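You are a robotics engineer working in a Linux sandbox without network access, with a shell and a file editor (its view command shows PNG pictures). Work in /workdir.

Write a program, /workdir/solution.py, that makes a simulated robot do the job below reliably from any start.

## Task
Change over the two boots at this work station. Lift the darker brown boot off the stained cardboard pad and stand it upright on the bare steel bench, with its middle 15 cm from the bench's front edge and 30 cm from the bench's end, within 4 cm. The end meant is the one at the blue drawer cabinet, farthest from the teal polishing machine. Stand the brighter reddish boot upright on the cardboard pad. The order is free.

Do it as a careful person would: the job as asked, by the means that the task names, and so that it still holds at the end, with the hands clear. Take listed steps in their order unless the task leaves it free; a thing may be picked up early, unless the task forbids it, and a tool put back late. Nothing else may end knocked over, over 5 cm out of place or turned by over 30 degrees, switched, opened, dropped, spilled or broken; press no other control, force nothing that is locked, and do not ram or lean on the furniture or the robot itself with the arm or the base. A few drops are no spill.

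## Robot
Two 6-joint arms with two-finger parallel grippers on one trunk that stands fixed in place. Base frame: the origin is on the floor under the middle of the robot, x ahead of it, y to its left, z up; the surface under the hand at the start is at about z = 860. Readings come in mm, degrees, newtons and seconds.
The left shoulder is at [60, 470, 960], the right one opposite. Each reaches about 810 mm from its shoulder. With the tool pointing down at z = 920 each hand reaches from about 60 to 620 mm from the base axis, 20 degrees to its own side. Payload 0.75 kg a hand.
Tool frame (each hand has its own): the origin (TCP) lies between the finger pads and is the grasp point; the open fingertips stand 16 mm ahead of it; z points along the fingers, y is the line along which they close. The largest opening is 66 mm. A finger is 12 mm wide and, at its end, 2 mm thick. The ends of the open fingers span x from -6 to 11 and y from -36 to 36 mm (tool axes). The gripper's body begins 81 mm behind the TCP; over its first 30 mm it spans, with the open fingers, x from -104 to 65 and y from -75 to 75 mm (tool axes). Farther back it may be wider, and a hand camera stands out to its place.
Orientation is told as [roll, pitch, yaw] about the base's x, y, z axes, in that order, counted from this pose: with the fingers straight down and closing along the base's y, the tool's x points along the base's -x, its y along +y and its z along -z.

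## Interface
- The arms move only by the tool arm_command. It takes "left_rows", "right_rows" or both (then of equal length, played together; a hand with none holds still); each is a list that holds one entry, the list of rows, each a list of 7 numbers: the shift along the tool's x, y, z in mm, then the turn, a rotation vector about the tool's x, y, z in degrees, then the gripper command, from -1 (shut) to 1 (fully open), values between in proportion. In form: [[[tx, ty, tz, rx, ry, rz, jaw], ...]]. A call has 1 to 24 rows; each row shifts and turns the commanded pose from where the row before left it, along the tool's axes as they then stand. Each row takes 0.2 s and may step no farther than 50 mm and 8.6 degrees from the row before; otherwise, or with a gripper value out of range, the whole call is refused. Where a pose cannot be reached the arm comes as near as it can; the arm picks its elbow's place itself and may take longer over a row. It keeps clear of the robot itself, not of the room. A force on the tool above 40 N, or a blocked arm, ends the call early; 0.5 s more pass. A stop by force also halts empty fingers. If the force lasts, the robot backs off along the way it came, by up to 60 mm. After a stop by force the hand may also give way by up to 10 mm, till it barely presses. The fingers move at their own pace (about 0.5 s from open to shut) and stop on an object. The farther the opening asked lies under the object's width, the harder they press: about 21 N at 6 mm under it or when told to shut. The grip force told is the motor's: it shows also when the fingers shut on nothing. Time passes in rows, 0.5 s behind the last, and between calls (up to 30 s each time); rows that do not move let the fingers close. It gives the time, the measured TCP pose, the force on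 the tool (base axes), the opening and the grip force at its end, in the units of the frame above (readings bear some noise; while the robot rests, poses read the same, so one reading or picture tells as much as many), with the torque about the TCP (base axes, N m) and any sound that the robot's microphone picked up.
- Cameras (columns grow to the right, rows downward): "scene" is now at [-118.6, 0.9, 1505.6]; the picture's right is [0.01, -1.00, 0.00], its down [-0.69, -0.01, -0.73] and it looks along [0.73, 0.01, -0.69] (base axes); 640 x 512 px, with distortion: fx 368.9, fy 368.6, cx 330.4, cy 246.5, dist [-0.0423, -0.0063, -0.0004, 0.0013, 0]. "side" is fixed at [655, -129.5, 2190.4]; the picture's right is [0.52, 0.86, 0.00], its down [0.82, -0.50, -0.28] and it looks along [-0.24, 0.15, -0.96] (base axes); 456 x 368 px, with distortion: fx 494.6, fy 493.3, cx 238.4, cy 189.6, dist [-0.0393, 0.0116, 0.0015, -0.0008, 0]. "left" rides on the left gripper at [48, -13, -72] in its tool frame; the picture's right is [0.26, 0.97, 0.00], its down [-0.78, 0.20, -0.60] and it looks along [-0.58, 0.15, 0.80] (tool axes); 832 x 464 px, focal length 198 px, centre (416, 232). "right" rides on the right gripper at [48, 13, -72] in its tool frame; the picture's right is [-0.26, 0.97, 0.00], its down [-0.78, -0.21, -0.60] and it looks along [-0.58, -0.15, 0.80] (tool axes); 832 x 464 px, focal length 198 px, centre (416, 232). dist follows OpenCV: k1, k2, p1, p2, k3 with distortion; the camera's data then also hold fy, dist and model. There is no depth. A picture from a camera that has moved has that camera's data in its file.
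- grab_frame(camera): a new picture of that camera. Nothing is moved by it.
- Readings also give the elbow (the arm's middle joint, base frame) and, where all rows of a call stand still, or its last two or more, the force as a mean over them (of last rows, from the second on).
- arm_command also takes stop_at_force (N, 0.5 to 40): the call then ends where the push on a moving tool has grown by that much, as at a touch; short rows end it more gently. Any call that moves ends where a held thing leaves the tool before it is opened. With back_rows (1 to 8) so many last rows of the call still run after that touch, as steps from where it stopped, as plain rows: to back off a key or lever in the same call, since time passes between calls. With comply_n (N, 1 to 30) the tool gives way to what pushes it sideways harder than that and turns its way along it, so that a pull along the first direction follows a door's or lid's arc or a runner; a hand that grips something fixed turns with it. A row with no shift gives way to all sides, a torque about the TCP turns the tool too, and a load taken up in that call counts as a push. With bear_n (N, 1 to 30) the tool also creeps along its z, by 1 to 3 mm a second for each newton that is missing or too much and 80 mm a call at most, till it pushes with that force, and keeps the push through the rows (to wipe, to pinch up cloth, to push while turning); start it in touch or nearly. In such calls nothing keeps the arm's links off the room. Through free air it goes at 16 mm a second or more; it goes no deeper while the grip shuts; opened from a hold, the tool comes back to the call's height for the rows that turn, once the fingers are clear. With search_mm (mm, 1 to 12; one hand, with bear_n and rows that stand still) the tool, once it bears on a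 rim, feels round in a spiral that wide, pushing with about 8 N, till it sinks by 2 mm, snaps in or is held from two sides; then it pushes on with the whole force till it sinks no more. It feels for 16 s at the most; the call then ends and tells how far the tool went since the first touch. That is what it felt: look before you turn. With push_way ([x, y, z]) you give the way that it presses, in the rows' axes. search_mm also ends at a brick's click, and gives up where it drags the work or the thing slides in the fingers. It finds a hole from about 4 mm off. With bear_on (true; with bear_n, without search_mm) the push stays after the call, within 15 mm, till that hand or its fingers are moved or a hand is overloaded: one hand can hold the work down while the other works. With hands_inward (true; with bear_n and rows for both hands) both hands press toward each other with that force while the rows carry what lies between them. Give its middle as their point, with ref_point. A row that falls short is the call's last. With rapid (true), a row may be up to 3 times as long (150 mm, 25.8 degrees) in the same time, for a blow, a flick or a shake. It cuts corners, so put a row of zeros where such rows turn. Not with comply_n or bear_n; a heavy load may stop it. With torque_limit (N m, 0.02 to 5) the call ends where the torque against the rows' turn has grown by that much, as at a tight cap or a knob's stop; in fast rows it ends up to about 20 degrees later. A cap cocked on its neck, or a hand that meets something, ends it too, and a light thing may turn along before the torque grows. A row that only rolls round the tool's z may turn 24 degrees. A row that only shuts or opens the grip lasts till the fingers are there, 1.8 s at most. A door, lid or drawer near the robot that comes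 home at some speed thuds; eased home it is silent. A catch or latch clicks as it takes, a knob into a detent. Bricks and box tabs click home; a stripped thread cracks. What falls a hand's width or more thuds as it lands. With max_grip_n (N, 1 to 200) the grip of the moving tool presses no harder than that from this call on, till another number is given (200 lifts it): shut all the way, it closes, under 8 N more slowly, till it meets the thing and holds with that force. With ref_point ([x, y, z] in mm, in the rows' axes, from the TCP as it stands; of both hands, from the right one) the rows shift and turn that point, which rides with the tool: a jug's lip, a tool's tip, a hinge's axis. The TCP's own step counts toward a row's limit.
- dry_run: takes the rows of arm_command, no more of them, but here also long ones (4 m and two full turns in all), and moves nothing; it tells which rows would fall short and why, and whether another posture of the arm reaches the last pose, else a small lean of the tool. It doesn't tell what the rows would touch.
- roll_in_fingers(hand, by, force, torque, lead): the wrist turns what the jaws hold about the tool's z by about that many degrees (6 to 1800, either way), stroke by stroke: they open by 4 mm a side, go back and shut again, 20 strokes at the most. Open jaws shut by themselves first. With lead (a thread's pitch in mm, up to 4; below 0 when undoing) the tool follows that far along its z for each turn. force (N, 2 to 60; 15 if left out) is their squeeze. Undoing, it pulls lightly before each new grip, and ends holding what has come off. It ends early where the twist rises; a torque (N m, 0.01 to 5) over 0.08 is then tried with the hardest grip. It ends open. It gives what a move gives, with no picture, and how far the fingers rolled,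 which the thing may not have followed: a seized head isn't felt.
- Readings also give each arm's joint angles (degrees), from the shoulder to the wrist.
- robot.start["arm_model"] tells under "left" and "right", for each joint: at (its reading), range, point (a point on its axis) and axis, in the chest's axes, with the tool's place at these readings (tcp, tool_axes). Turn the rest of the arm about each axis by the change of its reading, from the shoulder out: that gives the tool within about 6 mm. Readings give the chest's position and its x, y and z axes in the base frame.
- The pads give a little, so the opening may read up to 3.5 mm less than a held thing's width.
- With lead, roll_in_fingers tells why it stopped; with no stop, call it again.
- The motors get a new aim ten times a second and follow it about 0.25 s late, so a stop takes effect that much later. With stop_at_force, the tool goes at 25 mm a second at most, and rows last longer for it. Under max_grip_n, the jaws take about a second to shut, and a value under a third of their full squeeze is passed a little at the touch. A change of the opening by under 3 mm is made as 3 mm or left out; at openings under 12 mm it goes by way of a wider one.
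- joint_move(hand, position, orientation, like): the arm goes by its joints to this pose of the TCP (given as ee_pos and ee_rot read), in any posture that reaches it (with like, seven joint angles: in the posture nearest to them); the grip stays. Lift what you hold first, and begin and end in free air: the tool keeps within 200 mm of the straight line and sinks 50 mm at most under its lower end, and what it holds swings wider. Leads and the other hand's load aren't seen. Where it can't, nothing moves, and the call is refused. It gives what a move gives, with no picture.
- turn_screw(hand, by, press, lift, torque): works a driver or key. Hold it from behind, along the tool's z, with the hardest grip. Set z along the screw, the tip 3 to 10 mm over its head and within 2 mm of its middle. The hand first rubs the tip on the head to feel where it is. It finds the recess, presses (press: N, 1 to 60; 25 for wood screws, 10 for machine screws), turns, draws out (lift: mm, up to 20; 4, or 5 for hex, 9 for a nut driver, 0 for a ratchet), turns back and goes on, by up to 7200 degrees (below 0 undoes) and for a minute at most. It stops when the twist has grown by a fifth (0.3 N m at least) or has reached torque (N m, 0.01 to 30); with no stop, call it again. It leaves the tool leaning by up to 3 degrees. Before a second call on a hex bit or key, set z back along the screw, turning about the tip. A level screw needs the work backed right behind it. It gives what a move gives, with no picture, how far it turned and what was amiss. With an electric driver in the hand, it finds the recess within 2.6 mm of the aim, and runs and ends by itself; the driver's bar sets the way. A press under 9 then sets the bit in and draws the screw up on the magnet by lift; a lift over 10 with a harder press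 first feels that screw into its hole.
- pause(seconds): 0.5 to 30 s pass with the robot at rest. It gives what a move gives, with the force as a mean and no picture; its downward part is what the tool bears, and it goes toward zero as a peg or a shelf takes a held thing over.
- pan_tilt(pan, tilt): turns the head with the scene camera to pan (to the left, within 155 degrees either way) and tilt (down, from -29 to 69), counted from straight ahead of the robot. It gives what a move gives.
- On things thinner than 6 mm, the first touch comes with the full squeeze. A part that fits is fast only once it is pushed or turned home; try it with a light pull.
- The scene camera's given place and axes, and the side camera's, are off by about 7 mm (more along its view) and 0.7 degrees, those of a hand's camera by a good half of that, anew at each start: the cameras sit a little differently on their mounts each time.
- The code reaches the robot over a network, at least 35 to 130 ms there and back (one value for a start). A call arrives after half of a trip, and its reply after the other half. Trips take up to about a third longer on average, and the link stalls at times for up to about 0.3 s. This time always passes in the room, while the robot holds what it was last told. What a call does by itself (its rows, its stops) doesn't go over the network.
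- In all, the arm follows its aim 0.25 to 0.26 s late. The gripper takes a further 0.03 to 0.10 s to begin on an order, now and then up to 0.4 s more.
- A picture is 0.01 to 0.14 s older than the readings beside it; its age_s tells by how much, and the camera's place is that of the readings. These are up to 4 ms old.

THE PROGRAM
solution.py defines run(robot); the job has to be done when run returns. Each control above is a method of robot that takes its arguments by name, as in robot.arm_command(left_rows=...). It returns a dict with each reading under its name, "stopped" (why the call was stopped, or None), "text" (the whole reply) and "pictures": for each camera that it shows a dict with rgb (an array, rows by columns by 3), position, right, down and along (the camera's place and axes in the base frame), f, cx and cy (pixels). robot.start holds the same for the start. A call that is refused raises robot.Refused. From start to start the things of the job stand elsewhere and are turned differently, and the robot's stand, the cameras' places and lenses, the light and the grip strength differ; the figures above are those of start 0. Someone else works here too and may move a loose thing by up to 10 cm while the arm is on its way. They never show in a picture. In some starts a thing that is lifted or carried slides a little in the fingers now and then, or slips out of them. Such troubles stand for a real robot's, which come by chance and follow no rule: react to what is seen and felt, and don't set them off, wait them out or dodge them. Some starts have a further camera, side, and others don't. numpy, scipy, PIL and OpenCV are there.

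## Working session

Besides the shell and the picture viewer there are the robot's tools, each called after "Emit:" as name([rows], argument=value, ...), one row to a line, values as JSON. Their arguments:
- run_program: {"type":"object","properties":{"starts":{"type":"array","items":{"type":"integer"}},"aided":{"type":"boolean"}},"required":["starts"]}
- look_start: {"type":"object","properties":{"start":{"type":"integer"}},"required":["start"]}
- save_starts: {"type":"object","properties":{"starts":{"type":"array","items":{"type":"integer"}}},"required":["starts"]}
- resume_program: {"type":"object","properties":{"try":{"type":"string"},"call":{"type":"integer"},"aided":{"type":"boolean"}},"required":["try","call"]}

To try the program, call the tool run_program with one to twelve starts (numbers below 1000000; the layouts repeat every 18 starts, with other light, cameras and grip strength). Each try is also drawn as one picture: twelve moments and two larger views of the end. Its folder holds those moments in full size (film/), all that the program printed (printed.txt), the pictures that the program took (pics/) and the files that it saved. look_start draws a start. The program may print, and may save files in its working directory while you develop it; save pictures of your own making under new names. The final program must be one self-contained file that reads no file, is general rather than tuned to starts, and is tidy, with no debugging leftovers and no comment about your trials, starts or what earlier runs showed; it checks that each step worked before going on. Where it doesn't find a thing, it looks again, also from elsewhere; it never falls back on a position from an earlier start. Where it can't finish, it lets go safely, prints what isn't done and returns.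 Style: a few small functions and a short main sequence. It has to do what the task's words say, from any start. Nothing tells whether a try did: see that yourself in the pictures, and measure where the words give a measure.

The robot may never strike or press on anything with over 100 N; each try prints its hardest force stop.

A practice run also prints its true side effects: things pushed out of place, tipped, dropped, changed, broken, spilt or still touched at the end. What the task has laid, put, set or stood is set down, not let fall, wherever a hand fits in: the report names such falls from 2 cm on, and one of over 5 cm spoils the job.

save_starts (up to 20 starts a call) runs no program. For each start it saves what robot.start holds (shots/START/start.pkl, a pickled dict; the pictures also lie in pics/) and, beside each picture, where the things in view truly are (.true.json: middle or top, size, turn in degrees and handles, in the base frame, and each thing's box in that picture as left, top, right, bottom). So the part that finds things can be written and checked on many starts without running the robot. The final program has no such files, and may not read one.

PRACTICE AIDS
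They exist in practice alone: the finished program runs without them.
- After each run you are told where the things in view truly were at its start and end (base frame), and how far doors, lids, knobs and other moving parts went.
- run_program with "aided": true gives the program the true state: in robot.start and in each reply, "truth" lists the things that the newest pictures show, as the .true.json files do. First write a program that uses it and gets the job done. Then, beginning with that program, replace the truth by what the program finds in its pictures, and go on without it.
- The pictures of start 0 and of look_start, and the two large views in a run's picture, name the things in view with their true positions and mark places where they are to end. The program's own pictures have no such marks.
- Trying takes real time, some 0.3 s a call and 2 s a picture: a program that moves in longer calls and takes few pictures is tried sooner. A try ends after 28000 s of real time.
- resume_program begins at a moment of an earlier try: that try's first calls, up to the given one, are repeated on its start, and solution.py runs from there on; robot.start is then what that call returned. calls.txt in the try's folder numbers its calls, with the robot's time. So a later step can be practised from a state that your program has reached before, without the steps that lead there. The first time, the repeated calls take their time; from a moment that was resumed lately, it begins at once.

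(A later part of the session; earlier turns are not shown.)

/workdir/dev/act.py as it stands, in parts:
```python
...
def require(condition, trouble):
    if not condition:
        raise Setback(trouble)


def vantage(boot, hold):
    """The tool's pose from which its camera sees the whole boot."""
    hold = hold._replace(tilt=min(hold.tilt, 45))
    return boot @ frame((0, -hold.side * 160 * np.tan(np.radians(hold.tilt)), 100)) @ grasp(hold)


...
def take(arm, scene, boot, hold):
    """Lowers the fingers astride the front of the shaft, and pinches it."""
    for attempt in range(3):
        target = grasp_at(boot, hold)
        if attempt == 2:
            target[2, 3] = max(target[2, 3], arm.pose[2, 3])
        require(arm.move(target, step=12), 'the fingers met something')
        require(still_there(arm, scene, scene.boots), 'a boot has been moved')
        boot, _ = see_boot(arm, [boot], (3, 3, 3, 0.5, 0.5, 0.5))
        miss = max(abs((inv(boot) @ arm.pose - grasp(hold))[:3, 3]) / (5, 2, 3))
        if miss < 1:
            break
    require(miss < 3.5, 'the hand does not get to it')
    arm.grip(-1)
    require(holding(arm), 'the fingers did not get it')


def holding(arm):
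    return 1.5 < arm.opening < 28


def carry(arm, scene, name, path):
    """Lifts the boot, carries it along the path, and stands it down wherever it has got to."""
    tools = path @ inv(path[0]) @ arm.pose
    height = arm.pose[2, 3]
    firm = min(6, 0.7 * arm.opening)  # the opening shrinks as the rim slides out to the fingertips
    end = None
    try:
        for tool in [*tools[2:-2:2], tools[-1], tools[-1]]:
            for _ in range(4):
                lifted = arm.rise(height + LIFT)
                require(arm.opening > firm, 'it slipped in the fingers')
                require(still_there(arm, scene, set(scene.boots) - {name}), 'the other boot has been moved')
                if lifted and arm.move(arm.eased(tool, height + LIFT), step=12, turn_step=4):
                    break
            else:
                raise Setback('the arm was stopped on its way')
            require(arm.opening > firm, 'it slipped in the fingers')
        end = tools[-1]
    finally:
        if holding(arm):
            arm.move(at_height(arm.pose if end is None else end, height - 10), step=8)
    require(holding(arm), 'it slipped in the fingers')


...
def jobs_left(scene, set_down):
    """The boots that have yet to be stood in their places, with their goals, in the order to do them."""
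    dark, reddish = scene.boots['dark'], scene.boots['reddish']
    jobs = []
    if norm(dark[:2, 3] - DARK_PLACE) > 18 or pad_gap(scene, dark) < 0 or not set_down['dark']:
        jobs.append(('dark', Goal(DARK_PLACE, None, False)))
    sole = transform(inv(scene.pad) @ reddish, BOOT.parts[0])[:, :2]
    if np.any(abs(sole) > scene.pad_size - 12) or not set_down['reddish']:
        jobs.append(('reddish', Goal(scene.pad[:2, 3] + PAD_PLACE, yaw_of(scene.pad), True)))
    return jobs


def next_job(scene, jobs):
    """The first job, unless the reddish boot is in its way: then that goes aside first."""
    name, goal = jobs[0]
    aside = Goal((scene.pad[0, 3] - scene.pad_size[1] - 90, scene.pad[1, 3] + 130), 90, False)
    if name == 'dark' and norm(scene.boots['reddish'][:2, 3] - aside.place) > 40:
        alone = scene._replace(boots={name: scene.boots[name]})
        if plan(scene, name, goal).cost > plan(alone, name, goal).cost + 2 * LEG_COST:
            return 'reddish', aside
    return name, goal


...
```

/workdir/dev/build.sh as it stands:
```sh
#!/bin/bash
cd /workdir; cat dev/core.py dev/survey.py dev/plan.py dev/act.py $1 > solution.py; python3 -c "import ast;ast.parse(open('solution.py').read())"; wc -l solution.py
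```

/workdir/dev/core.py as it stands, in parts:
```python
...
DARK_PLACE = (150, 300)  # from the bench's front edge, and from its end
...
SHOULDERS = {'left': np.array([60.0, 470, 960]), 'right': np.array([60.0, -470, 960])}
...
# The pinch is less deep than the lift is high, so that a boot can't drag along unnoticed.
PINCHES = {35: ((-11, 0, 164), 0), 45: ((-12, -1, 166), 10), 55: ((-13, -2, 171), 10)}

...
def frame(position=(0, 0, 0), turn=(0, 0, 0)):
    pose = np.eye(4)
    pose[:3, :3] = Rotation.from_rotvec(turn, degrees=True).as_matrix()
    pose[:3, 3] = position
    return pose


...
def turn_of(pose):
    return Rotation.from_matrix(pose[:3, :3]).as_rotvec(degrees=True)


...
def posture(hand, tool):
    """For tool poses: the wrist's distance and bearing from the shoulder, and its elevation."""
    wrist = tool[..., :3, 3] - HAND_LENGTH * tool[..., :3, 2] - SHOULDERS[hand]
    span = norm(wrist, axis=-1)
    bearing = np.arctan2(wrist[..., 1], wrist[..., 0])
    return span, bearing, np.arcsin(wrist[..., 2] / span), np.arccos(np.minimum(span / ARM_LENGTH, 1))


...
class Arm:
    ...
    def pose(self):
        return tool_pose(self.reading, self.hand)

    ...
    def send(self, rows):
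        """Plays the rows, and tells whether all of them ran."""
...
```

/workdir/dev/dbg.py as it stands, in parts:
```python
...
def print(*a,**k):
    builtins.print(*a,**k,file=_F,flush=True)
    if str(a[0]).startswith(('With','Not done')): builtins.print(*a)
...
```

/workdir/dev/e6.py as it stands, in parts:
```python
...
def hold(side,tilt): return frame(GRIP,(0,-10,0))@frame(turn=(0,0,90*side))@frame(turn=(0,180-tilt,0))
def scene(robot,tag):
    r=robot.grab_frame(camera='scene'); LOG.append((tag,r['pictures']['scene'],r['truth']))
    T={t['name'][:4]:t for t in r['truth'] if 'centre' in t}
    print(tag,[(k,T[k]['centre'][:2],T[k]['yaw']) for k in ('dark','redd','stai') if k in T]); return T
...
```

```bash
cd /workdir && awk '/^MOVE/{n++} n==3||n==6' runs/016_start43/log.txt | grep -v "bared" | sed 's/the force on the tool passed.*//' | cut -c1-180; python3 dev/t23.py '016_*' | cut -c1-120 | head -32
```

```text
MOVE dark Goal(place=(150, 300), yaw=None, on_pad=False)
  plan ('left', -1, 55) cost 208 obst 1 (673,86,860 y51) -> (516,-57,860 y1) span 591 591 569
    see 0.90 grip [ 658.3   71.2 1021.6] ypr [61.8  2.   0.3] moved [-12.3   6.1   4.6] tcp in boot [  9.5 152.6  87.5]
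  plan ('left', -1, 55) cost 194 obst 1 (662,78,860 y51) -> (505,-65,860 y1) span 587 587 567
    see 0.79 grip [ 659.2   72.3 1020. ] ypr [59.7  2.7  0.8] moved [ 1.5 -0.2 -1.6] tcp in boot [-16.9  26.4  56.6]
  plan ('left', -1, 55) cost 194 obst 1 (663,79,860 y51) -> (505,-63,860 y1) span 587 587 567
    see 0.84 grip [ 659.7   72.3 1020.1] ypr [59.6  2.9  0.7] moved [ 0.2 -0.4  0.1] tcp in boot [-9.5 24.  50. ]
    take t95 [ 652.5   69.  1038.3] err [-3.3 -0.6  4. ] [ 0.1 -0.1 -0.3] span 586 w 66.0 dark(659,84,962 y60 t0 f864)
    see 0.57 grip [ 658.4   74.9 1020.7] ypr [59.5  2.8  0.4] moved [1.6 2.5 0.7] tcp in boot [-8.9  2.2 17.2]
    take t96 [ 655.2   70.9 1039.5] err [ 0.8 -1.3  4.6] [-0.3 -0.6  0.1] span 585 w 66.0 dark(659,84,962 y60 t0 f864)
    see 0.60 grip [ 660.3   74.3 1019.8] ypr [59.7  2.7  0.7] moved [ 0.5 -2.  -0.9] tcp in boot [-6.5  2.9 19.4]
    take t97 [ 656.    72.5 1038.8] err [-0.4  0.9 -0.7] [-0.4 -0.3 -0.1] span 585 w 66.0 dark(659,84,962 y60 t0 f864)
    see 0.57 grip [ 660.8   73.3 1020.1] ypr [60.   2.6  1. ] moved [-0.6 -1.   0.2] tcp in boot [-4.   4.1 18.5]
    grip -1 w 10.2 F 22 [ 656.3   72.8 1038.5] dark(660,85,963 y55 t0 f864)
   !! STOPPED stopped in row 3 (left hand): 
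    carry t100 [ 649.8   79.1 1039.9] err [  3.3  -0.9 -30.6] [1.3 1.7 0.2] span 585 w 8.5 dark(654,90,964 y60 t2 f863)
    carry t102 [ 643.8   83.  1038.9] err [  3.8  -3.2 -31.6] [ 1.3  1.9 -0. ] span 584 w 8.3 dark(646,95,962 y61 t0 f864)
   !! STOPPED stopped in row 3 (left hand): 
    carry t103 [ 642.7   84.2 1039. ] err [  2.7  -2.  -31.5] [ 1.6  2.2 -0.1] span 584 w 8.2 dark(645,96,962 y61 t0 f864)
    carry t104 [ 636.4   88.6 1039.1] err [  4.2  -3.2 -31.4] [1.2 2.  0. ] span 584 w 7.8 dark(638,101,962 y62 t0 f864)
   !! STOPPED stopped in row 3 (left hand): 
    carry t105 [ 635.    89.6 1039. ] err [  2.8  -2.2 -31.5] [1.4 2.3 0.1] span 584 w 7.6 dark(636,102,962 y63 t0 f864)
    carry t106 [ 627.8   94.3 1040.4] err [  3.7  -3.2 -30.1] [1.1 2.  0.3] span 583 w 7.0 dark(629,106,963 y65 t1 f864)
   !! STOPPED stopped in row 3 (left hand): 
    carry t108 [ 625.8   95.7 1041.1] err [  1.7  -1.8 -29.4] [1.5 2.4 0.1] span 583 w 6.8 dark(627,108,964 y65 t1 f863)
    carry t109 [ 627.4   95.6 1040.1] err [ 1.6 -0.1 11.6] [-0.8 -0.9  0. ] span 580 w 6.8 dark(628,107,963 y65 t1 f863)
With the dark boot: the arm was stopped on its way.
    grip 1 w 66.0 F 0 [ 627.2   95.7 1040.4] dark(630,106,962 y65 t0 f864)
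    let_go t112 [ 618.2  101.1 1043.5] err [  2.3  -2.8 -28.5] [ 1.4  1.8 -0.4] span 578 w 66.0 dark(630,106,962 y65 t0 f864)
    let_go t113 [ 615.7  103.9 1066.5] err [-0.2  0.  -5.5] [0.6 0.7 0.1] span 580 w 66.0 dark(630,106,962 y65 t0 f864)
    let_go t115 [ 559.9  143.1 1129.5] err [-0.2  2.6  9.5] [-0.6 -1.   0.1] span 548 w 66.0 dark(630,106,962 y65 t0 f864)
SURVEY t119 bench (362,-458,860 y1) pad (290,703,0 y89) [447.3 225.8] {'dark': '(291,561,0 y66)', 'reddish': '(62,736,0 y102)'} | true dark(630,106,962 y65 t0 f864) redd(407,281,95
  plan ('left', -1, 55) cost 157 obst 1 (643,108,860 y57) -> (506,-54,860 y7) span 561 561 556
  plan ('left', -1, 55) cost 157 obst 0 (643,108,860 y57) -> (506,-54,860 y7) span 561 561 556
MOVE dark Goal(place=(150, 300), yaw=None, on_pad=False)
  plan ('left', -1, 55) cost 168 obst 1 (639,71,860 y53) -> (501,-51,860 y3) span 576 576 553
    see 0.91 grip [ 624.4   56.4 1020.6] ypr [63.6  2.   0.4] moved [-11.6   6.3   3.6] tcp in boot [  6.  154.3  89.5]
  plan ('left', -1, 55) cost 163 obst 1 (628,64,860 y53) -> (490,-79,860 y13) span 573 573 560
    see 0.84 grip [ 625.    58.3 1019.4] ypr [62.   2.8  0.5] moved [ 2.   0.4 -1.2] tcp in boot [-16.1  28.5  53.8]
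  plan ('left', -1, 55) cost 162 obst 1 (629,65,860 y53) -> (491,-77,860 y13) span 572 572 559
    see 0.75 grip [ 625.3   57.7 1019.8] ypr [61.9  2.8  0.6] moved [-0.5 -0.6  0.4] tcp in boot [-10.9  23.1  50.3]
    take t202 [ 619.8   58.1 1041.7] err [-1.7  3.3  7.7] [ 0.3  0.2 -0.1] span 572 w 65.5 dark(625,70,962 y62 t0 f864)
    see 0.50 grip [ 626.4   59.6 1019.4] ypr [62.   2.6  0.7] moved [ 2.2 -0.  -0.2] tcp in boot [-5.4  5.4 22. ]
    take t203 [ 623.6   56.4 1034.2] err [ 1.1 -0.3  0.6] [-0.5  0.1  0.2] span 572 w 65.5 dark(625,70,962 y62 t0 f864)
    see 0.57 grip [ 626.9   59.9 1019.9] ypr [62.2  2.7  0.9] moved [ 0.5 -0.3  0.4] tcp in boot [-5.3  1.5 14.1]
    grip -1 w 11.6 F 21 [ 624.5   55.1 1036.3] dark(626,70,963 y58 t0 f864)
    carry t206 [ 621.5   58.4 1045.9] err [  1.3  -0.3 -22.4] [ 1.3  1.7 -0.1] span 577 w 7.9 dark(629,70,970 y70 t8 f863)
    carry t207 [ 622.6   58.6 1048.2] err [  2.4  -0.1 -20.1] [1.  1.2 0.1] span 577 w 7.8 dark(630,69,972 y70 t9 f866)
    carry t208 [ 622.5   58.6 1049.5] err [  2.3  -0.1 -18.8] [0.7 1.2 0.3] span 577 w 7.8 dark(630,69,974 y70 t9 f868)
   !! STOPPED stopped in row 2 (left hand): 
    carry t210 [ 621.3   57.6 1049.7] err [  1.1  -1.1 -18.6] [1.  1.1 0.2] span 577 w 7.8 dark(629,68,974 y70 t9 f868)
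    carry t211 [ 618.2   60.7 1044.5] err [  1.8  -1.1 -23.8] [1.2 1.6 0.1] span 577 w 7.8 dark(624,73,969 y71 t7 f862)
    carry t212 [ 617.4   60.  1047. ] err [  1.   -1.8 -21.3] [ 1.2  1.7 -0.2] span 578 w 7.8 dark(623,72,971 y70 t7 f865)
   !! STOPPED stopped in row 2 (left hand): 
    carry t213 [ 618.2   60.6 1047.6] err [  1.8  -1.2 -20.7] [1.1 1.4 0.4] span 578 w 7.8 dark(624,72,972 y71 t7 f866)
    carry t214 [ 615.2   63.1 1043. ] err [  3.3  -2.9 -25.3] [1.2 1.5 0.1] span 578 w 7.8 dark(619,76,967 y71 t5 f861)
   !! STOPPED stopped in row 3 (left hand): 
    carry t215 [ 613.1   64.1 1042.3] err [  1.2  -1.9 -26. ] [ 1.3  2.1 -0.1] span 577 w 7.7 dark(616,77,967 y71 t5 f861)
    carry t216 [ 608.8   68.4 1042.8] err [  3.3  -2.2 -25.5] [1.3 1.4 0.1] span 578 w 7.1 dark(613,80,967 y73 t6 f862)
   !! STOPPED stopped in row 3 (left hand): 
    carry t218 [ 606.9   68.8 1043.3] err [  1.4  -1.8 -25. ] [ 1.5  2.1 -0.1] span 578 w 7.0 dark(610,81,967 y73 t6 f862)
    carry t219 [ 607.5   69.3 1042.5] err [ 0.6  0.5 16.2] [-0.8 -1.   0.3] span 574 w 7.0 dark(611,81,967 y73 t6 f862)
With the dark boot: the arm was stopped on its way.
    grip 1 w 65.5 F 0 [ 608.4   70.3 1044.1] dark(622,79,962 y73 t0 f864)
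    let_go t222 [ 602.9   71.6 1043.8] err [  0.8  -4.1 -28.2] [ 1.3  1.6 -0.2] span 576 w 65.8 dark(618,77,962 y70 t0 f864)
    let_go t224 [ 602.3   74.2 1060.1] err [  0.2  -1.5 -11.9] [ 1.   1.2 -0.3] span 579 w 65.5 dark(618,78,962 y70 t0 f864)
    let_go t225 [ 602.3   76.2 1075.1] err [0.2 0.5 3.1] [-0.1 -0.3 -0.2] span 578 w 65.5 dark(618,78,962 y70 t0 f864)
    let_go t226 [ 548.5  116.9 1126.7] err [0.4 1.3 6.7] [-0.5 -0.5  0.3] span 542 w 65.5 dark(618,78,962 y70 t0 f864)
SURVEY t230 bench (362,-458,860 y1) pad (284,697,0 y85) [449.4 227. ] {'dark': '(279,531,0 y71)', 'reddish': '(62,736,0 y102)'} | true dark(618,78,962 y70 t0 f864) redd(407,281,959
  plan ('left', -1, 55) cost 175 obst 1 (632,78,860 y62) -> (514,-64,860 y2) span 578 578 572
  plan ('left', -1, 55) cost 175 obst 0 (632,78,860 y62) -> (514,-64,860 y2) span 578 578 572
tilt 35
36 d l-1 tcp -11 0 164 r-2 sh0.8 w9 F24 push -1 tw 12 | t 1/3 sl 1
36 d r-1 tcp -8 -2 161 r-4 sh0.5 w10 F24 push 1 tw 6 | t 10/10 sl 5
36 d r-1 tcp -12 0 163 r-3 sh0.5 w10 F24 push -2 tw 7 | t 8/9 sl 2
36 d r-1 tcp -12 0 162 r-3 sh0.5 w10 F24 push -1 tw 4 | t 6/7 sl 5
36 r l+1 tcp -11 1 162 r-2 sh0.4 w10 F24 push -2 tw 9 | t 11/12 sl 2
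37 d r+1 tcp -12 3 156 r5 sh0.5 w10 F32 push -0 tw -1 | t 1/6 sl 2
37 d r+1 tcp -12 0 165 r4 sh0.6 w8 F33 push -1 tw -7 | t 1/1 sl 0
37 r l-1 tcp -11 1 164 r2 sh0.8 w9 F33 push 1 tw 3 | t 1/1 sl -0
37 r l-1 tcp -9 0 162 r2 sh0.8 w10 F33 push 2 tw 5 | t 1/1 sl 1
37 r l-1 tcp -10 0 162 r2 sh0.7 w10 F33 push 1 tw 5 | t 1/2 sl 1
38 d r+1 tcp -8 0 163 r-1 sh0.7 w11 F32 push 3 tw 2 | t 7/5 sl 8
38 r l-1 tcp -11 1 162 r4 sh0.6 w8 F32 push -1 tw 5 | t 1/6 sl 2
39 r l-1 tcp -10 1 160 r2 sh0.7 w10 F33 push 1 tw 4 | t 0/0 sl -0
39 r l-1 tcp -9 1 164 r2 sh0.7 w9 F33 push 1 tw 3 | t 0/3 sl -0
39 d r-1 tcp -12 2 167 r-2 sh0.6 w8 F33 push -2 tw 0 | t 2/2 sl -0
39 r l-1 tcp -10 -1 165 r2 sh0.7 w9 F33 push 0 tw 5 | t 1/8 sl 1
40 d r+1 tcp -11 0 164 r0 sh0.6 w10 F34 push 3 tw 0 | t 1/1 sl 2
40 r l-1 tcp -13 2 164 r-0 sh0.8 w9 F33 push -1 tw 5 | t 1/1 sl 1
41 r l-1 tcp -12 0 164 r-3 sh0.8 w10 F25 push -1 tw 11 | t 1/2 sl 2
41 d r-1 tcp -12 0 164 r3 sh0.7 w7 F25 push -5 tw 2 | t 1/0 sl 2
41 r l-1 tcp -10 1 164 r-1 sh0.8 w9 F25 push 0 tw 3 | t 4/6 sl 3
42 d r+1 tcp -11 1 165 r-1 sh0.7 w10 F33 push 0 tw 3 | t 2/1 sl 1
42 r l-1 tcp -11 0 163 r-1 sh0.6 w10 F33 push 1 tw 5 | t 1/2 sl -1
43 d r+1 tcp -12 -1 162 r-1 sh0.6 w11 F21 push 1 tw 4 | t 9/10 sl 2
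43 d r+1 tcp -12 2 162 r-2 sh0.7 w10 F21 push 1 tw 0 | t 4/5 sl 2
44 r l-1 tcp -10 -1 162 r4 sh0.5 w9 F19 push -1 tw 10 | t 1/2 sl 2
44 d r-1 tcp -10 1 161 r5 sh0.6 w9 F19 push -3 tw 6 | t 2/3 sl 2
44 r l-1 tcp -10 0 164 r3 sh0.7 w8 F20 push -1 tw 7 | t 1/1 sl 1
45 d r+1 tcp -12 1 161 r-1 sh0.7 w11 F30 push 0 tw 7 | t 1/3 sl 1
45 r l-1 tcp -11 2 161 r4 sh0.7 w9 F30 push -2 tw 8 | t 1/2 sl 3
tilt 45
```

```bash
cd /workdir && cat > dev/t25.py <<'EOF'
import re,glob,sys,numpy as np
np.set_printoptions(precision=0,suppress=True,linewidth=200)
E=[]
for d in sorted(sum((glob.glob('runs/'+a) for a in sys.argv[1:]),[])):
    S=[l for l in open(d+'/log.txt') if l.startswith('SURVEY t')]
    if 'stai' not in S[0]: continue
    pad0=np.array(re.search(r'stai\((\d+),(\d+)',S[0]).groups(),float); corner=np.round((pad0-(40,30))/50)*50+(40,30)+(-290,-680)
    l=S[-1]
    m=np.array(re.search(r"'dark': '\((-?\d+),(-?\d+)",l).groups(),float); t=np.array(re.search(r"true dark\((-?\d+),(-?\d+)",l).groups(),float)-corner
    E.append(m-t); print(d[-2:],m-t,end='; ')
E=np.array(E); print(); print(E.mean(0),E.std(0),np.linalg.norm(E,axis=1).max())
EOF
python3 dev/t25.py '015_*' '016_*'
```

```text
18 [1. 3.]; 19 [-4. -5.]; 20 [0. 2.]; 21 [-4.  0.]; 22 [4. 7.]; 24 [-1.  4.]; 25 [ 1. -2.]; 27 [-1.  6.]; 28 [-1. -1.]; 30 [-1.  0.]; 32 [-1.  1.]; 34 [0. 1.]; 36 [ 3. -2.]; 37 [ 1. 10.]; 38 [-1.  2.]; 39 [ 1. -1.]; 40 [4. 8.]; 41 [0. 6.]; 42 [2. 8.]; 43 [2. 5.]; 44 [0. 6.]; 45 [-3.  3.]; 46 [-2.  2.]; 47 [-1. -1.]; 
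[-0.  3.] [2. 4.] 10.04987562112089
```

```bash
cd /workdir && ls runs/016_start43 && grep -n "" runs/016_start43/calls.txt | sed -n '168,186p' | cut -c1-300; cat dev/e8.py; head -c 2500 runs/014_start19/printed.txt
```

```text
calls.txt
film
film.png
log.pkl
log.txt
pics
printed.txt
solution.py
168:168 203.2 s arm_command
169:169 203.3 s grab_frame
170:170 203.4 s grab_frame
171:171 205.1 s arm_command
172:172 206.3 s arm_command
173:173 207.3 s arm_command
174:174 208.3 s arm_command
175:175 209.5 s arm_command
176:176 209.6 s grab_frame
177:177 210.6 s arm_command
178:178 211.6 s arm_command
179:179 212.8 s arm_command
180:180 212.9 s grab_frame
181:181 213.9 s arm_command
182:182 215.0 s arm_command
183:183 215.1 s grab_frame
184:184 216.4 s arm_command
185:185 217.9 s arm_command
186:186 218.0 s grab_frame

np.set_printoptions(precision=0, suppress=True, linewidth=220)
def run(robot):
    L,R=Arm(robot,'left'),Arm(robot,'right')
    L.park(); R.park(); a=R; sh=SHOULDERS['right']
    def at(S,yaw=0):
        T=frame((0,0,0),(0,0,yaw))@frame(turn=(0,135,0)); z=1075+141-960; r=np.sqrt(S*S-z*z); b=np.radians(42)
        return frame(sh+(r*np.cos(b),r*np.sin(b),z)+200*T[:3,2])@T
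    for S in (588,595,601):
        out=[]
        for fs in (9,1.0,0.5,0.25,0.12):
            FOLD_STEP[0]=0.2
            a.travel(frame((0,0,30))@at(540)); a.move(frame((0,0,-25))@at(S),step=12); a.move(at(S),step=12); a.move(at(S),step=12)
            s0=posture('right',a.pose)[0]; f0=norm(a.reading['right_wrist_force']); FOLD_STEP[0]=fs
            ok=a.move(at(S-14,6),step=12,turn_step=4)
            out.append('%.2f: s%.0f>%.0f f%.0f>%.0f %s'%(fs,s0,posture('right',a.pose)[0],f0,norm(a.reading['right_wrist_force']),'ok' if ok else 'STOP'))
        print(S,' | '.join(out))
    FOLD_STEP[0]=0.2; a.park()
588 9.00: s590>575 f4>36 ok | 1.00: s589>586 f23>35 STOP | 0.50: s589>587 f30>22 STOP | 0.25: s590>573 f5>33 ok | 0.12: s589>586 f23>25 STOP
595 9.00: s596>589 f38>33 STOP | 1.00: s597>595 f3>37 STOP | 0.50: s594>592 f20>32 STOP | 0.25: s596>595 f37>20 STOP | 0.12: s595>594 f27>6 STOP
601 9.00: s601>589 f34>39 ok | 1.00: s602>594 f10>36 STOP | 0.50: s601>596 f40>20 STOP | 0.25: s602>599 f34>8 STOP | 0.12: s602>599 f21>33 STOP
```

```bash
cd /workdir && cat > dev/e9.py <<'EOF'

np.set_printoptions(precision=1, suppress=True, linewidth=220)
def mk(robot,hand):
    a=Arm.__new__(Arm); a.robot=robot; a.hand=hand; a.reading=robot.start; a.jaw=-1; a.rising=0.; return a
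def show(a,tag):
    r=a.reading; t={t['name'][:4]:t for t in r.get('truth',[]) if 'centre' in t}.get('dark')
    print(tag,a.pose[:3,3],'span %.0f'%posture(a.hand,a.pose)[0],'q',np.array(r[a.hand+'_joint angles']),'F',np.array(r[a.hand+'_wrist_force']),'M',r[a.hand+'_moment'],'w',a.opening,'STOP' if r['stopped'] else '',t and (t['centre'],t['tilt'],t['foot_top_z'][0]))
def run(robot):
    a=mk(robot,'left'); show(a,'start')
    for k in range(6):
        d=a.pose[:3,:3].T@[0,0,10.]
        a.send([[*d.tolist(),0,0,0,-1]]*2); show(a,'up20')
        if a.pose[2,3]>1075: break
    print(a.reading['text'])
    for k in range(2):
        a.send([[0,0,0,0,0,0,-1]]*2); show(a,'still')
EOF
dev/build.sh dev/e9.py
```

```text
776 solution.py
```

Emit:
resume_program(try="016_start43", call=171, aided=true)

```text
start 43: the program ran to its end; ended at 210 s after 5 calls; force stops 5, the hardest at 40 N; side effects: boot a r is still touched; picture: runs/017_start43/film.png
truly, at the start (base frame, mm): dark right boot middle [629.0, 179.0, 962.0], turned 90.0 degrees; reddish left boot middle [407.0, 281.0, 959.0], turned 103.0 degrees; stained cardboard pad middle [640.0, 230.0, 862.0], turned 90.0 degrees
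truly, at the end (base frame, mm): dark right boot middle [629.0, 68.0, 1006.0], turned 68.0 degrees; reddish left boot middle [407.0, 281.0, 959.0], turned 103.0 degrees; stained cardboard pad middle [623.0, 243.0, 862.0], turned 86.0 degrees; inspection ticket middle [790.0, 0.0, 860.0], turned -89.0 degrees; inspection ticket middle [790.0, -110.0, 860.0], turned -87.0 degrees; rubber stamp middle [900.0, 150.0, 899.0], turned -95.0 degrees; inspection ticket middle [790.0, -220.0, 860.0], turned -89.0 degrees; ink pad middle [900.0, 270.0, 868.0], turned -90.0 degrees; desiccant sachet middle [911.0, -159.0, 870.0]
start [ 624.5   55.2 1036.2] span 572 q [ 40.3  40.6   0.   49.6 -23.9  37.4  20.7] F [-15.8  14.5  -0.1] M [-0.01, -0.11, -0.14] w 11.6  ([626.0, 70.0, 963.0], 0, 864.0)
up20 [ 624.3   55.5 1041.8] span 577 q [ 40.3  41.3   0.   46.7 -22.1  40.6  18.5] F [-24.6  21.8 -10.9] M [-0.18, -0.37, -0.15] w 8.8  ([629.0, 67.0, 967.0], 6, 863.0)
up20 [ 624.2   55.5 1059.4] span 584 q [ 40.3  41.8   0.   42.3 -20.5  44.3  16.4] F [-25.3  21.3 -13.1] M [-0.24, -0.38, -0.1] w 8.6  ([629.0, 67.0, 984.0], 5, 881.0)
up20 [ 623.9   56.1 1079.5] span 591 q [ 40.3  42.8   0.   36.6 -19.1  48.9  14.3] F [-26.8  23.5 -15.2] M [-0.22, -0.36, -0.14] w 8.6  ([628.0, 68.0, 1004.0], 5, 901.0)
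time_s: 208.3
left_ee_pos: [623.9, 56.1, 1079.5]
left_ee_rot: [12.3, -53.7, -37.8]
left_wrist_force: [-26.8, 23.5, -15.2]
left_moment: [-0.22, -0.36, -0.14]
left_grip_width: 8.6
left_grasp_force: 21.2
left_joint angles: [40.3, 42.8, 0.0, 36.6, -19.1, 48.9, 14.3]
left_elbow: [249.0, 309.9, 1140.1]
right_ee_pos: [397.2, -479.9, 1170.3]
right_ee_rot: [3.7, -59.7, -3.2]
right_wrist_force: [-0.3, -0.6, 0.4]
right_moment: [-0.03, 0.01, 0.0]
right_grip_width: 66.0
right_grasp_force: 0.1
right_joint angles: [-4.6, -36.9, 0.0, 120.2, 8.1, 37.4, -7.2]
right_elbow: [-72.0, -459.0, 1236.0]
left joints allow a turn about the tool's z of: [190.0, -160.0]
chest position: [0.0, 0.2, 959.9]
chest axes: [[1.0, 0.0, -0.0001], [0.0, 1.0, 0.0], [0.0001, 0.0, 1.0]]
head pan, tilt: [0.0, 45.0]
stops so far: 5, the hardest at 40 N
still [ 624.2   55.7 1080.6] span 591 q [ 40.3  42.8   0.   36.3 -19.   48.9  14.2] F [-26.2  22.5 -14.6] M [-0.21, -0.35, -0.1] w 8.6  ([629.0, 68.0, 1005.0], 6, 902.0)
still [ 624.2   55.7 1080.7] span 591 q [ 40.3  42.9   0.   36.3 -19.   49.   14.2] F [-23.7  21.2 -13.2] M [-0.18, -0.36, -0.06] w 8.6  ([629.0, 68.0, 1006.0], 6, 902.0)
```

```bash
cd /workdir && python3 - <<'EOF'
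s=open('dev/e9.py').read()
s=s[:s.index('def run')]+'''
def tau(a):
    r=a.reading; F=np.array(r[a.hand+'_wrist_force']); M=np.array(r[a.hand+'_moment']); b=posture(a.hand,a.pose)[1]; ax=np.array([np.sin(b),-np.cos(b),0])
    return [round(float((np.cross((a.pose[:3,3]-p)/1000,F)+M)@ax),1) for p in (SHOULDERS[a.hand],np.array(r[a.hand+'_elbow']))]
def run(robot):
    a=mk(robot,'left'); show(a,'start'); print(tau(a))
    for k in range(9):
        b=posture('left',a.pose)[1]; sh=SHOULDERS['left']
        row=inv(a.pose)@frame(sh,1.0*np.array([np.sin(b),-np.cos(b),0]))@frame(-sh)@a.pose
        a.send([[*row[:3,3].tolist(),*turn_of(row).tolist(),-1]]*1); show(a,'sh+1 %s'%tau(a))
        if a.pose[2,3]>1075: break
'''
open('dev/e9.py','w').write(s)
EOF
dev/build.sh dev/e9.py
```

```text
778 solution.py
```

Emit:
resume_program(try="016_start43", call=171, aided=true)

```text
start 43: the program ran to its end; ended at 212 s after 8 calls; force stops 0; side effects: none; picture: runs/018_start43/film.png
truly, at the start (base frame, mm): dark right boot middle [629.0, 179.0, 962.0], turned 90.0 degrees; reddish left boot middle [407.0, 281.0, 959.0], turned 103.0 degrees; stained cardboard pad middle [640.0, 230.0, 862.0], turned 90.0 degrees
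truly, at the end (base frame, mm): dark right boot middle [632.0, 67.0, 962.0], turned 64.0 degrees; reddish left boot middle [407.0, 281.0, 959.0], turned 103.0 degrees; stained cardboard pad middle [622.0, 243.0, 862.0], turned 86.0 degrees; inspection ticket middle [790.0, 0.0, 860.0], turned -89.0 degrees; inspection ticket middle [790.0, -110.0, 860.0], turned -87.0 degrees; rubber stamp middle [900.0, 150.0, 899.0], turned -95.0 degrees; inspection ticket middle [790.0, -220.0, 860.0], turned -89.0 degrees; ink pad middle [900.0, 270.0, 868.0], turned -90.0 degrees; desiccant sachet middle [911.0, -159.0, 870.0]
start [ 624.5   55.2 1036.2] span 572 q [ 40.3  40.6   0.   49.6 -23.9  37.4  20.7] F [-15.8  14.5  -0.1] M [-0.01, -0.11, -0.14] w 11.6  ([626.0, 70.0, 963.0], 0, 864.0)
[1.7, -2.4]
sh+1 [0.8, 1.9] [ 624.6   55.2 1036.2] span 572 q [ 40.3  40.6   0.   49.6 -23.9  37.4  20.7] F [ 6.7 -7.6  3.1] M [0.48, 0.42, 0.27] w 11.6  ([626.0, 70.0, 963.0], 0, 864.0)
sh+1 [1.5, 5.4] [ 624.5   55.1 1036.2] span 572 q [ 40.3  40.6   0.   49.8 -24.   37.1  20.6] F [ 21.3 -20.3   7.1] M [0.57, 1.07, 0.26] w 11.6  ([626.0, 70.0, 963.0], 1, 864.0)
sh+1 [-2.1, 2.0] [ 624.4   55.1 1036.4] span 572 q [ 40.3  40.5   0.   49.8 -23.8  37.1  20.5] F [ 15.5 -14.   -0.6] M [0.13, 0.05, 0.06] w 11.6  ([627.0, 70.0, 963.0], 1, 864.0)
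sh+1 [-2.3, 3.9] [ 624.6   56.5 1041.9] span 572 q [ 40.3  40.1   0.   49.8 -24.5  37.2  21.3] F [ 25.1 -21.6   0.5] M [-0.17, 0.06, -0.01] w 11.0  ([630.0, 68.0, 964.0], 2, 863.0)
sh+1 [-0.6, -1.5] [ 621.5   58.  1065.5] span 572 q [ 40.3  38.1   0.   49.9 -23.8  37.2  20.6] F [-5.   5.7 -2.3] M [-0.21, -0.11, -0.1] w 0.0 STOP ([632.0, 67.0, 962.0], 0, 864.0)
sh+1 [-4.0, -4.5] [ 621.3   58.8 1067.5] span 572 q [ 40.3  38.1   0.   49.5 -23.8  37.8  20.6] F [-8.4  8.8 -8.1] M [-0.16, -0.34, -0.17] w 0.0  ([632.0, 67.0, 962.0], 0, 864.0)
sh+1 [-1.4, 3.4] [ 621.3   57.7 1069.4] span 572 q [ 40.3  38.    0.   49.5 -23.6  37.4  20.4] F [ 20.4 -18.1   2.9] M [0.28, 0.33, 0.19] w 0.0  ([632.0, 67.0, 962.0], 0, 864.0)
sh+1 [-1.6, 3.3] [ 619.6   59.1 1082.2] span 572 q [ 40.3  36.9   0.   49.5 -23.6  37.4  20.5] F [ 20.7 -17.6   3.2] M [0.24, 0.39, 0.17] w 0.0  ([632.0, 67.0, 962.0], 0, 864.0)
```

```bash
cd /workdir && python3 - <<'EOF'
p='dev/core.py'; s=open(p).read()
a=s.index("PINCHES = {"); b=s.index("\n",a)
s=s[:a]+"PINCHES = {25: ((-10, 1, 164), 0), 35: ((-11, 1, 166), 0), 45: ((-12, 0, 168), 10), 55: ((-13, -1, 172), 10)}"+s[b:]
open(p,'w').write(s)
p='dev/act.py'; s=open(p).read()
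s=s.replace("firm = min(6, 0.7 * arm.opening)","firm = np.clip(0.65 * arm.opening, 4.2, 6)")
s=s.replace("    require(holding(arm), 'the fingers did not get it')","    require(4.4 < arm.opening < 28, 'the fingers did not get it')")
s=s.replace("hold = hold._replace(tilt=min(hold.tilt, 45))","hold = hold._replace(tilt=np.clip(hold.tilt, 35, 45))")
s=s.replace("norm(dark[:2, 3] - DARK_PLACE) > 18","norm(dark[:2, 3] - DARK_PLACE) > 22")
s=s.replace('''    """The first job, unless the reddish boot is in its way: then that goes aside first."""
    name, goal = jobs[0]
''','''    """The first job, unless the reddish boot is in its way: then that goes aside first."""
    name, goal = jobs[-1 if norm(scene.boots['dark'][:2, 3] - DARK_PLACE) < 50 else 0]
''')
open(p,'w').write(s)
EOF
dev/build.sh dev/dbg.py
```

```text
841 solution.py
```

Emit:
run_program(starts=[36,37,43,48,49,50,51,52,53,55,58,61], aided=true)

```text
start 36: the program ran to its end; ended at 141 s after 118 calls; force stops 0; side effects: none; picture: runs/019_start36/film.png
truly, at the start (base frame, mm): dark right boot middle [579.0, 179.0, 962.0], turned 90.0 degrees; reddish left boot middle [348.0, 249.0, 959.0], turned -91.0 degrees; stained cardboard pad middle [590.0, 230.0, 862.0], turned 90.0 degrees
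truly, at the end (base frame, mm): dark right boot middle [449.0, -145.0, 958.0], turned -7.0 degrees; reddish left boot middle [600.0, 271.0, 962.0], turned -89.0 degrees; stained cardboard pad middle [592.0, 230.0, 862.0], turned 90.0 degrees

start 37: the program ran to its end; ended at 134 s after 122 calls; force stops 0; side effects: none; picture: runs/019_start37/film.png
truly, at the start (base frame, mm): dark right boot middle [629.0, 179.0, 962.0], turned 90.0 degrees; reddish left boot middle [405.0, 247.0, 959.0], turned 90.0 degrees; stained cardboard pad middle [640.0, 230.0, 862.0], turned 90.0 degrees
truly, at the end (base frame, mm): dark right boot middle [498.0, -156.0, 958.0], turned -7.0 degrees; finishing bench top top [692.0, 750.0, 860.0], turned -90.0 degrees; reddish left boot middle [655.0, 258.0, 962.0], turned 85.0 degrees; stained cardboard pad middle [642.0, 236.0, 862.0], turned 90.0 degrees

start 43: the program ran to its end; ended at 215 s after 181 calls; force stops 0; side effects: none; picture: runs/019_start43/film.png
truly, at the start (base frame, mm): dark right boot middle [629.0, 179.0, 962.0], turned 90.0 degrees; reddish left boot middle [407.0, 281.0, 959.0], turned 103.0 degrees; stained cardboard pad middle [640.0, 230.0, 862.0], turned 90.0 degrees
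truly, at the end (base frame, mm): dark right boot middle [500.0, -142.0, 958.0], turned -32.0 degrees; reddish left boot middle [657.0, 268.0, 962.0], turned 108.0 degrees; stained cardboard pad middle [640.0, 233.0, 862.0], turned 90.0 degrees
With the dark boot: it slipped in the fingers.
With the reddish boot: it slipped in the fingers.

start 48: the program ran to its end; ended at 152 s after 130 calls; force stops 0; side effects: none; picture: runs/019_start48/film.png
truly, at the start (base frame, mm): dark right boot middle [579.0, 179.0, 962.0], turned 90.0 degrees; finishing bench top top [642.0, 750.0, 860.0], turned -90.0 degrees; reddish left boot middle [389.0, 264.0, 959.0], turned 76.0 degrees; stained cardboard pad middle [590.0, 230.0, 862.0], turned 90.0 degrees
truly, at the end (base frame, mm): dark right boot middle [450.0, -144.0, 958.0], turned 16.0 degrees; finishing bench top top [642.0, 750.0, 860.0], turned -90.0 degrees; reddish left boot middle [585.0, 260.0, 962.0], turned 84.0 degrees; stained cardboard pad middle [590.0, 232.0, 862.0], turned 90.0 degrees
With the dark boot: a boot has been moved.

start 49: the program ran to its end; ended at 333 s after 262 calls; force stops 1, the hardest at 40 N; side effects: none; picture: runs/019_start49/film.png
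truly, at the start (base frame, mm): dark right boot middle [579.0, 129.0, 962.0], turned 90.0 degrees; reddish left boot middle [375.0, 225.0, 959.0], turned 102.0 degrees; stained cardboard pad middle [590.0, 180.0, 862.0], turned 90.0 degrees; detector switch middle [433.0, 990.0, 925.0], turned to 0.0 degrees (shut 0.0, open 90.0); tack tin middle [410.0, 1150.0, 885.0], turned 90.0 degrees
truly, at the end (base frame, mm): dark right boot middle [445.0, -209.0, 958.0], turned 10.0 degrees; reddish left boot middle [588.0, 233.0, 962.0], turned 92.0 degrees; stained cardboard pad middle [588.0, 199.0, 862.0], turned 91.0 degrees
truly, parts that move: detector switch turns from 0 (shut) to 90 (open) degrees: 0 at the start, 0 to 0 on the way, 0 at the end
With the dark boot: it slipped in the fingers.
With the dark boot: it slipped in the fingers.
With the dark boot: it slipped in the fingers.
With the dark boot: a boot has been moved.
With the reddish boot: it slipped in the fingers.
With the reddish boot: it slipped in the fingers.

start 50: the program ran to its end; ended at 187 s after 155 calls; force stops 0; side effects: none; picture: runs/019_start50/film.png
truly, at the start (base frame, mm): dark right boot middle [579.0, 129.0, 962.0], turned 90.0 degrees; reddish left boot middle [389.0, 197.0, 959.0], turned 80.0 degrees; stained cardboard pad middle [590.0, 180.0, 862.0], turned 90.0 degrees
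truly, at the end (base frame, mm): dark right boot middle [458.0, -193.0, 958.0], turned 29.0 degrees; finishing bench top top [642.0, 700.0, 860.0], turned -90.0 degrees; reddish left boot middle [577.0, 208.0, 962.0], turned 86.0 degrees; stained cardboard pad middle [589.0, 184.0, 862.0], turned 90.0 degrees
With the dark boot: a boot has been moved.
With the dark boot: it slipped in the fingers.

start 51: the program ran to its end; ended at 140 s after 120 calls; force stops 1, the hardest at 40 N; side effects: none; picture: runs/019_start51/film.png
truly, at the start (base frame, mm): dark right boot middle [579.0, 129.0, 962.0], turned 90.0 degrees; reddish left boot middle [374.0, 220.0, 959.0], turned 99.0 degrees; stained cardboard pad middle [590.0, 180.0, 862.0], turned 90.0 degrees; detector switch middle [433.0, 990.0, 925.0], turned to 0.0 degrees (shut 0.0, open 90.0)
truly, at the end (base frame, mm): dark right boot middle [450.0, -192.0, 958.0], turned -31.0 degrees; reddish left boot middle [584.0, 218.0, 962.0], turned 81.0 degrees; stained cardboard pad middle [589.0, 188.0, 862.0], turned 89.0 degrees
truly, parts that move: detector switch turns from 0 (shut) to 90 (open) degrees: 0 at the start, 0 to 0 on the way, 0 at the end

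start 52: the program ran to its end; ended at 191 s after 176 calls; force stops 0; side effects: none; picture: runs/019_start52/film.png
truly, at the start (base frame, mm): dark right boot middle [579.0, 179.0, 962.0], turned 90.0 degrees; reddish left boot middle [364.0, 239.0, 959.0], turned 82.0 degrees; stained cardboard pad middle [590.0, 230.0, 862.0], turned 90.0 degrees
truly, at the end (base frame, mm): dark right boot middle [452.0, -146.0, 958.0], turned -37.0 degrees; finishing bench top top [642.0, 750.0, 860.0], turned -90.0 degrees; reddish left boot middle [593.0, 258.0, 962.0], turned 97.0 degrees; stained cardboard pad middle [590.0, 232.0, 862.0], turned 90.0 degrees
With the reddish boot: it slipped in the fingers.
With the reddish boot: it slipped in the fingers.

start 53: the program ran to its end; ended at 242 s after 206 calls; force stops 0; side effects: none; picture: runs/019_start53/film.png
truly, at the start (base frame, mm): dark right boot middle [579.0, 129.0, 962.0], turned 90.0 degrees; reddish left boot middle [412.0, 191.0, 959.0], turned 91.0 degrees; stained cardboard pad middle [590.0, 180.0, 862.0], turned 90.0 degrees
truly, at the end (base frame, mm): dark right boot middle [447.0, -214.0, 958.0], turned 74.0 degrees; reddish left boot middle [599.0, 205.0, 962.0], turned 87.0 degrees; stained cardboard pad middle [590.0, 181.0, 862.0], turned 90.0 degrees
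With the reddish boot: it slipped in the fingers.
With the dark boot: it slipped in the fingers.

start 55: the program ran to its end; ended at 142 s after 122 calls; force stops 0; side effects: none; picture: runs/019_start55/film.png
truly, at the start (base frame, mm): dark right boot middle [629.0, 179.0, 962.0], turned 90.0 degrees; reddish left boot middle [405.0, 247.0, 959.0], turned 90.0 degrees; stained cardboard pad middle [640.0, 230.0, 862.0], turned 90.0 degrees
truly, at the end (base frame, mm): dark right boot middle [494.0, -159.0, 958.0], turned -1.0 degrees; finishing bench top top [692.0, 750.0, 860.0], turned -90.0 degrees; reddish left boot middle [658.0, 261.0, 962.0], turned 90.0 degrees; stained cardboard pad middle [643.0, 234.0, 862.0], turned 90.0 degrees

start 58: the program ran to its end; ended at 340 s after 287 calls; force stops 8, the hardest at 40 N; side effects: none; picture: runs/019_start58/film.png
truly, at the start (base frame, mm): dark right boot middle [629.0, 179.0, 962.0], turned 90.0 degrees; reddish left boot middle [406.0, 232.0, 959.0], turned 97.0 degrees; stained cardboard pad middle [640.0, 230.0, 862.0], turned 90.0 degrees
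truly, at the end (base frame, mm): dark right boot middle [499.0, -145.0, 958.0], turned 6.0 degrees; finishing bench top top [692.0, 750.0, 860.0], turned -90.0 degrees; reddish left boot middle [637.0, 295.0, 962.0], turned 86.0 degrees; stained cardboard pad middle [636.0, 269.0, 862.0], turned 85.0 degrees
With the dark boot: it slipped in the fingers.
With the dark boot: it slipped in the fingers.
With the dark boot: the hand does not get to it.
With the dark boot: the hand does not get to it.
With the dark boot: the arm was stopped on its way.
With the dark boot: it slipped in the fingers.
With the dark boot: it slipped in the fingers.

start 61: the program ran to its end; ended at 165 s after 130 calls; force stops 0; side effects: none; picture: runs/019_start61/film.png
truly, at the start (base frame, mm): dark right boot middle [629.0, 179.0, 962.0], turned 90.0 degrees; reddish left boot middle [407.0, 281.0, 959.0], turned 103.0 degrees; stained cardboard pad middle [640.0, 230.0, 862.0], turned 90.0 degrees
truly, at the end (base frame, mm): dark right boot middle [500.0, -155.0, 958.0], turned 15.0 degrees; reddish left boot middle [642.0, 263.0, 962.0], turned 101.0 degrees; stained cardboard pad middle [640.0, 233.0, 862.0], turned 90.0 degrees
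With the dark boot: a boot has been moved.
```

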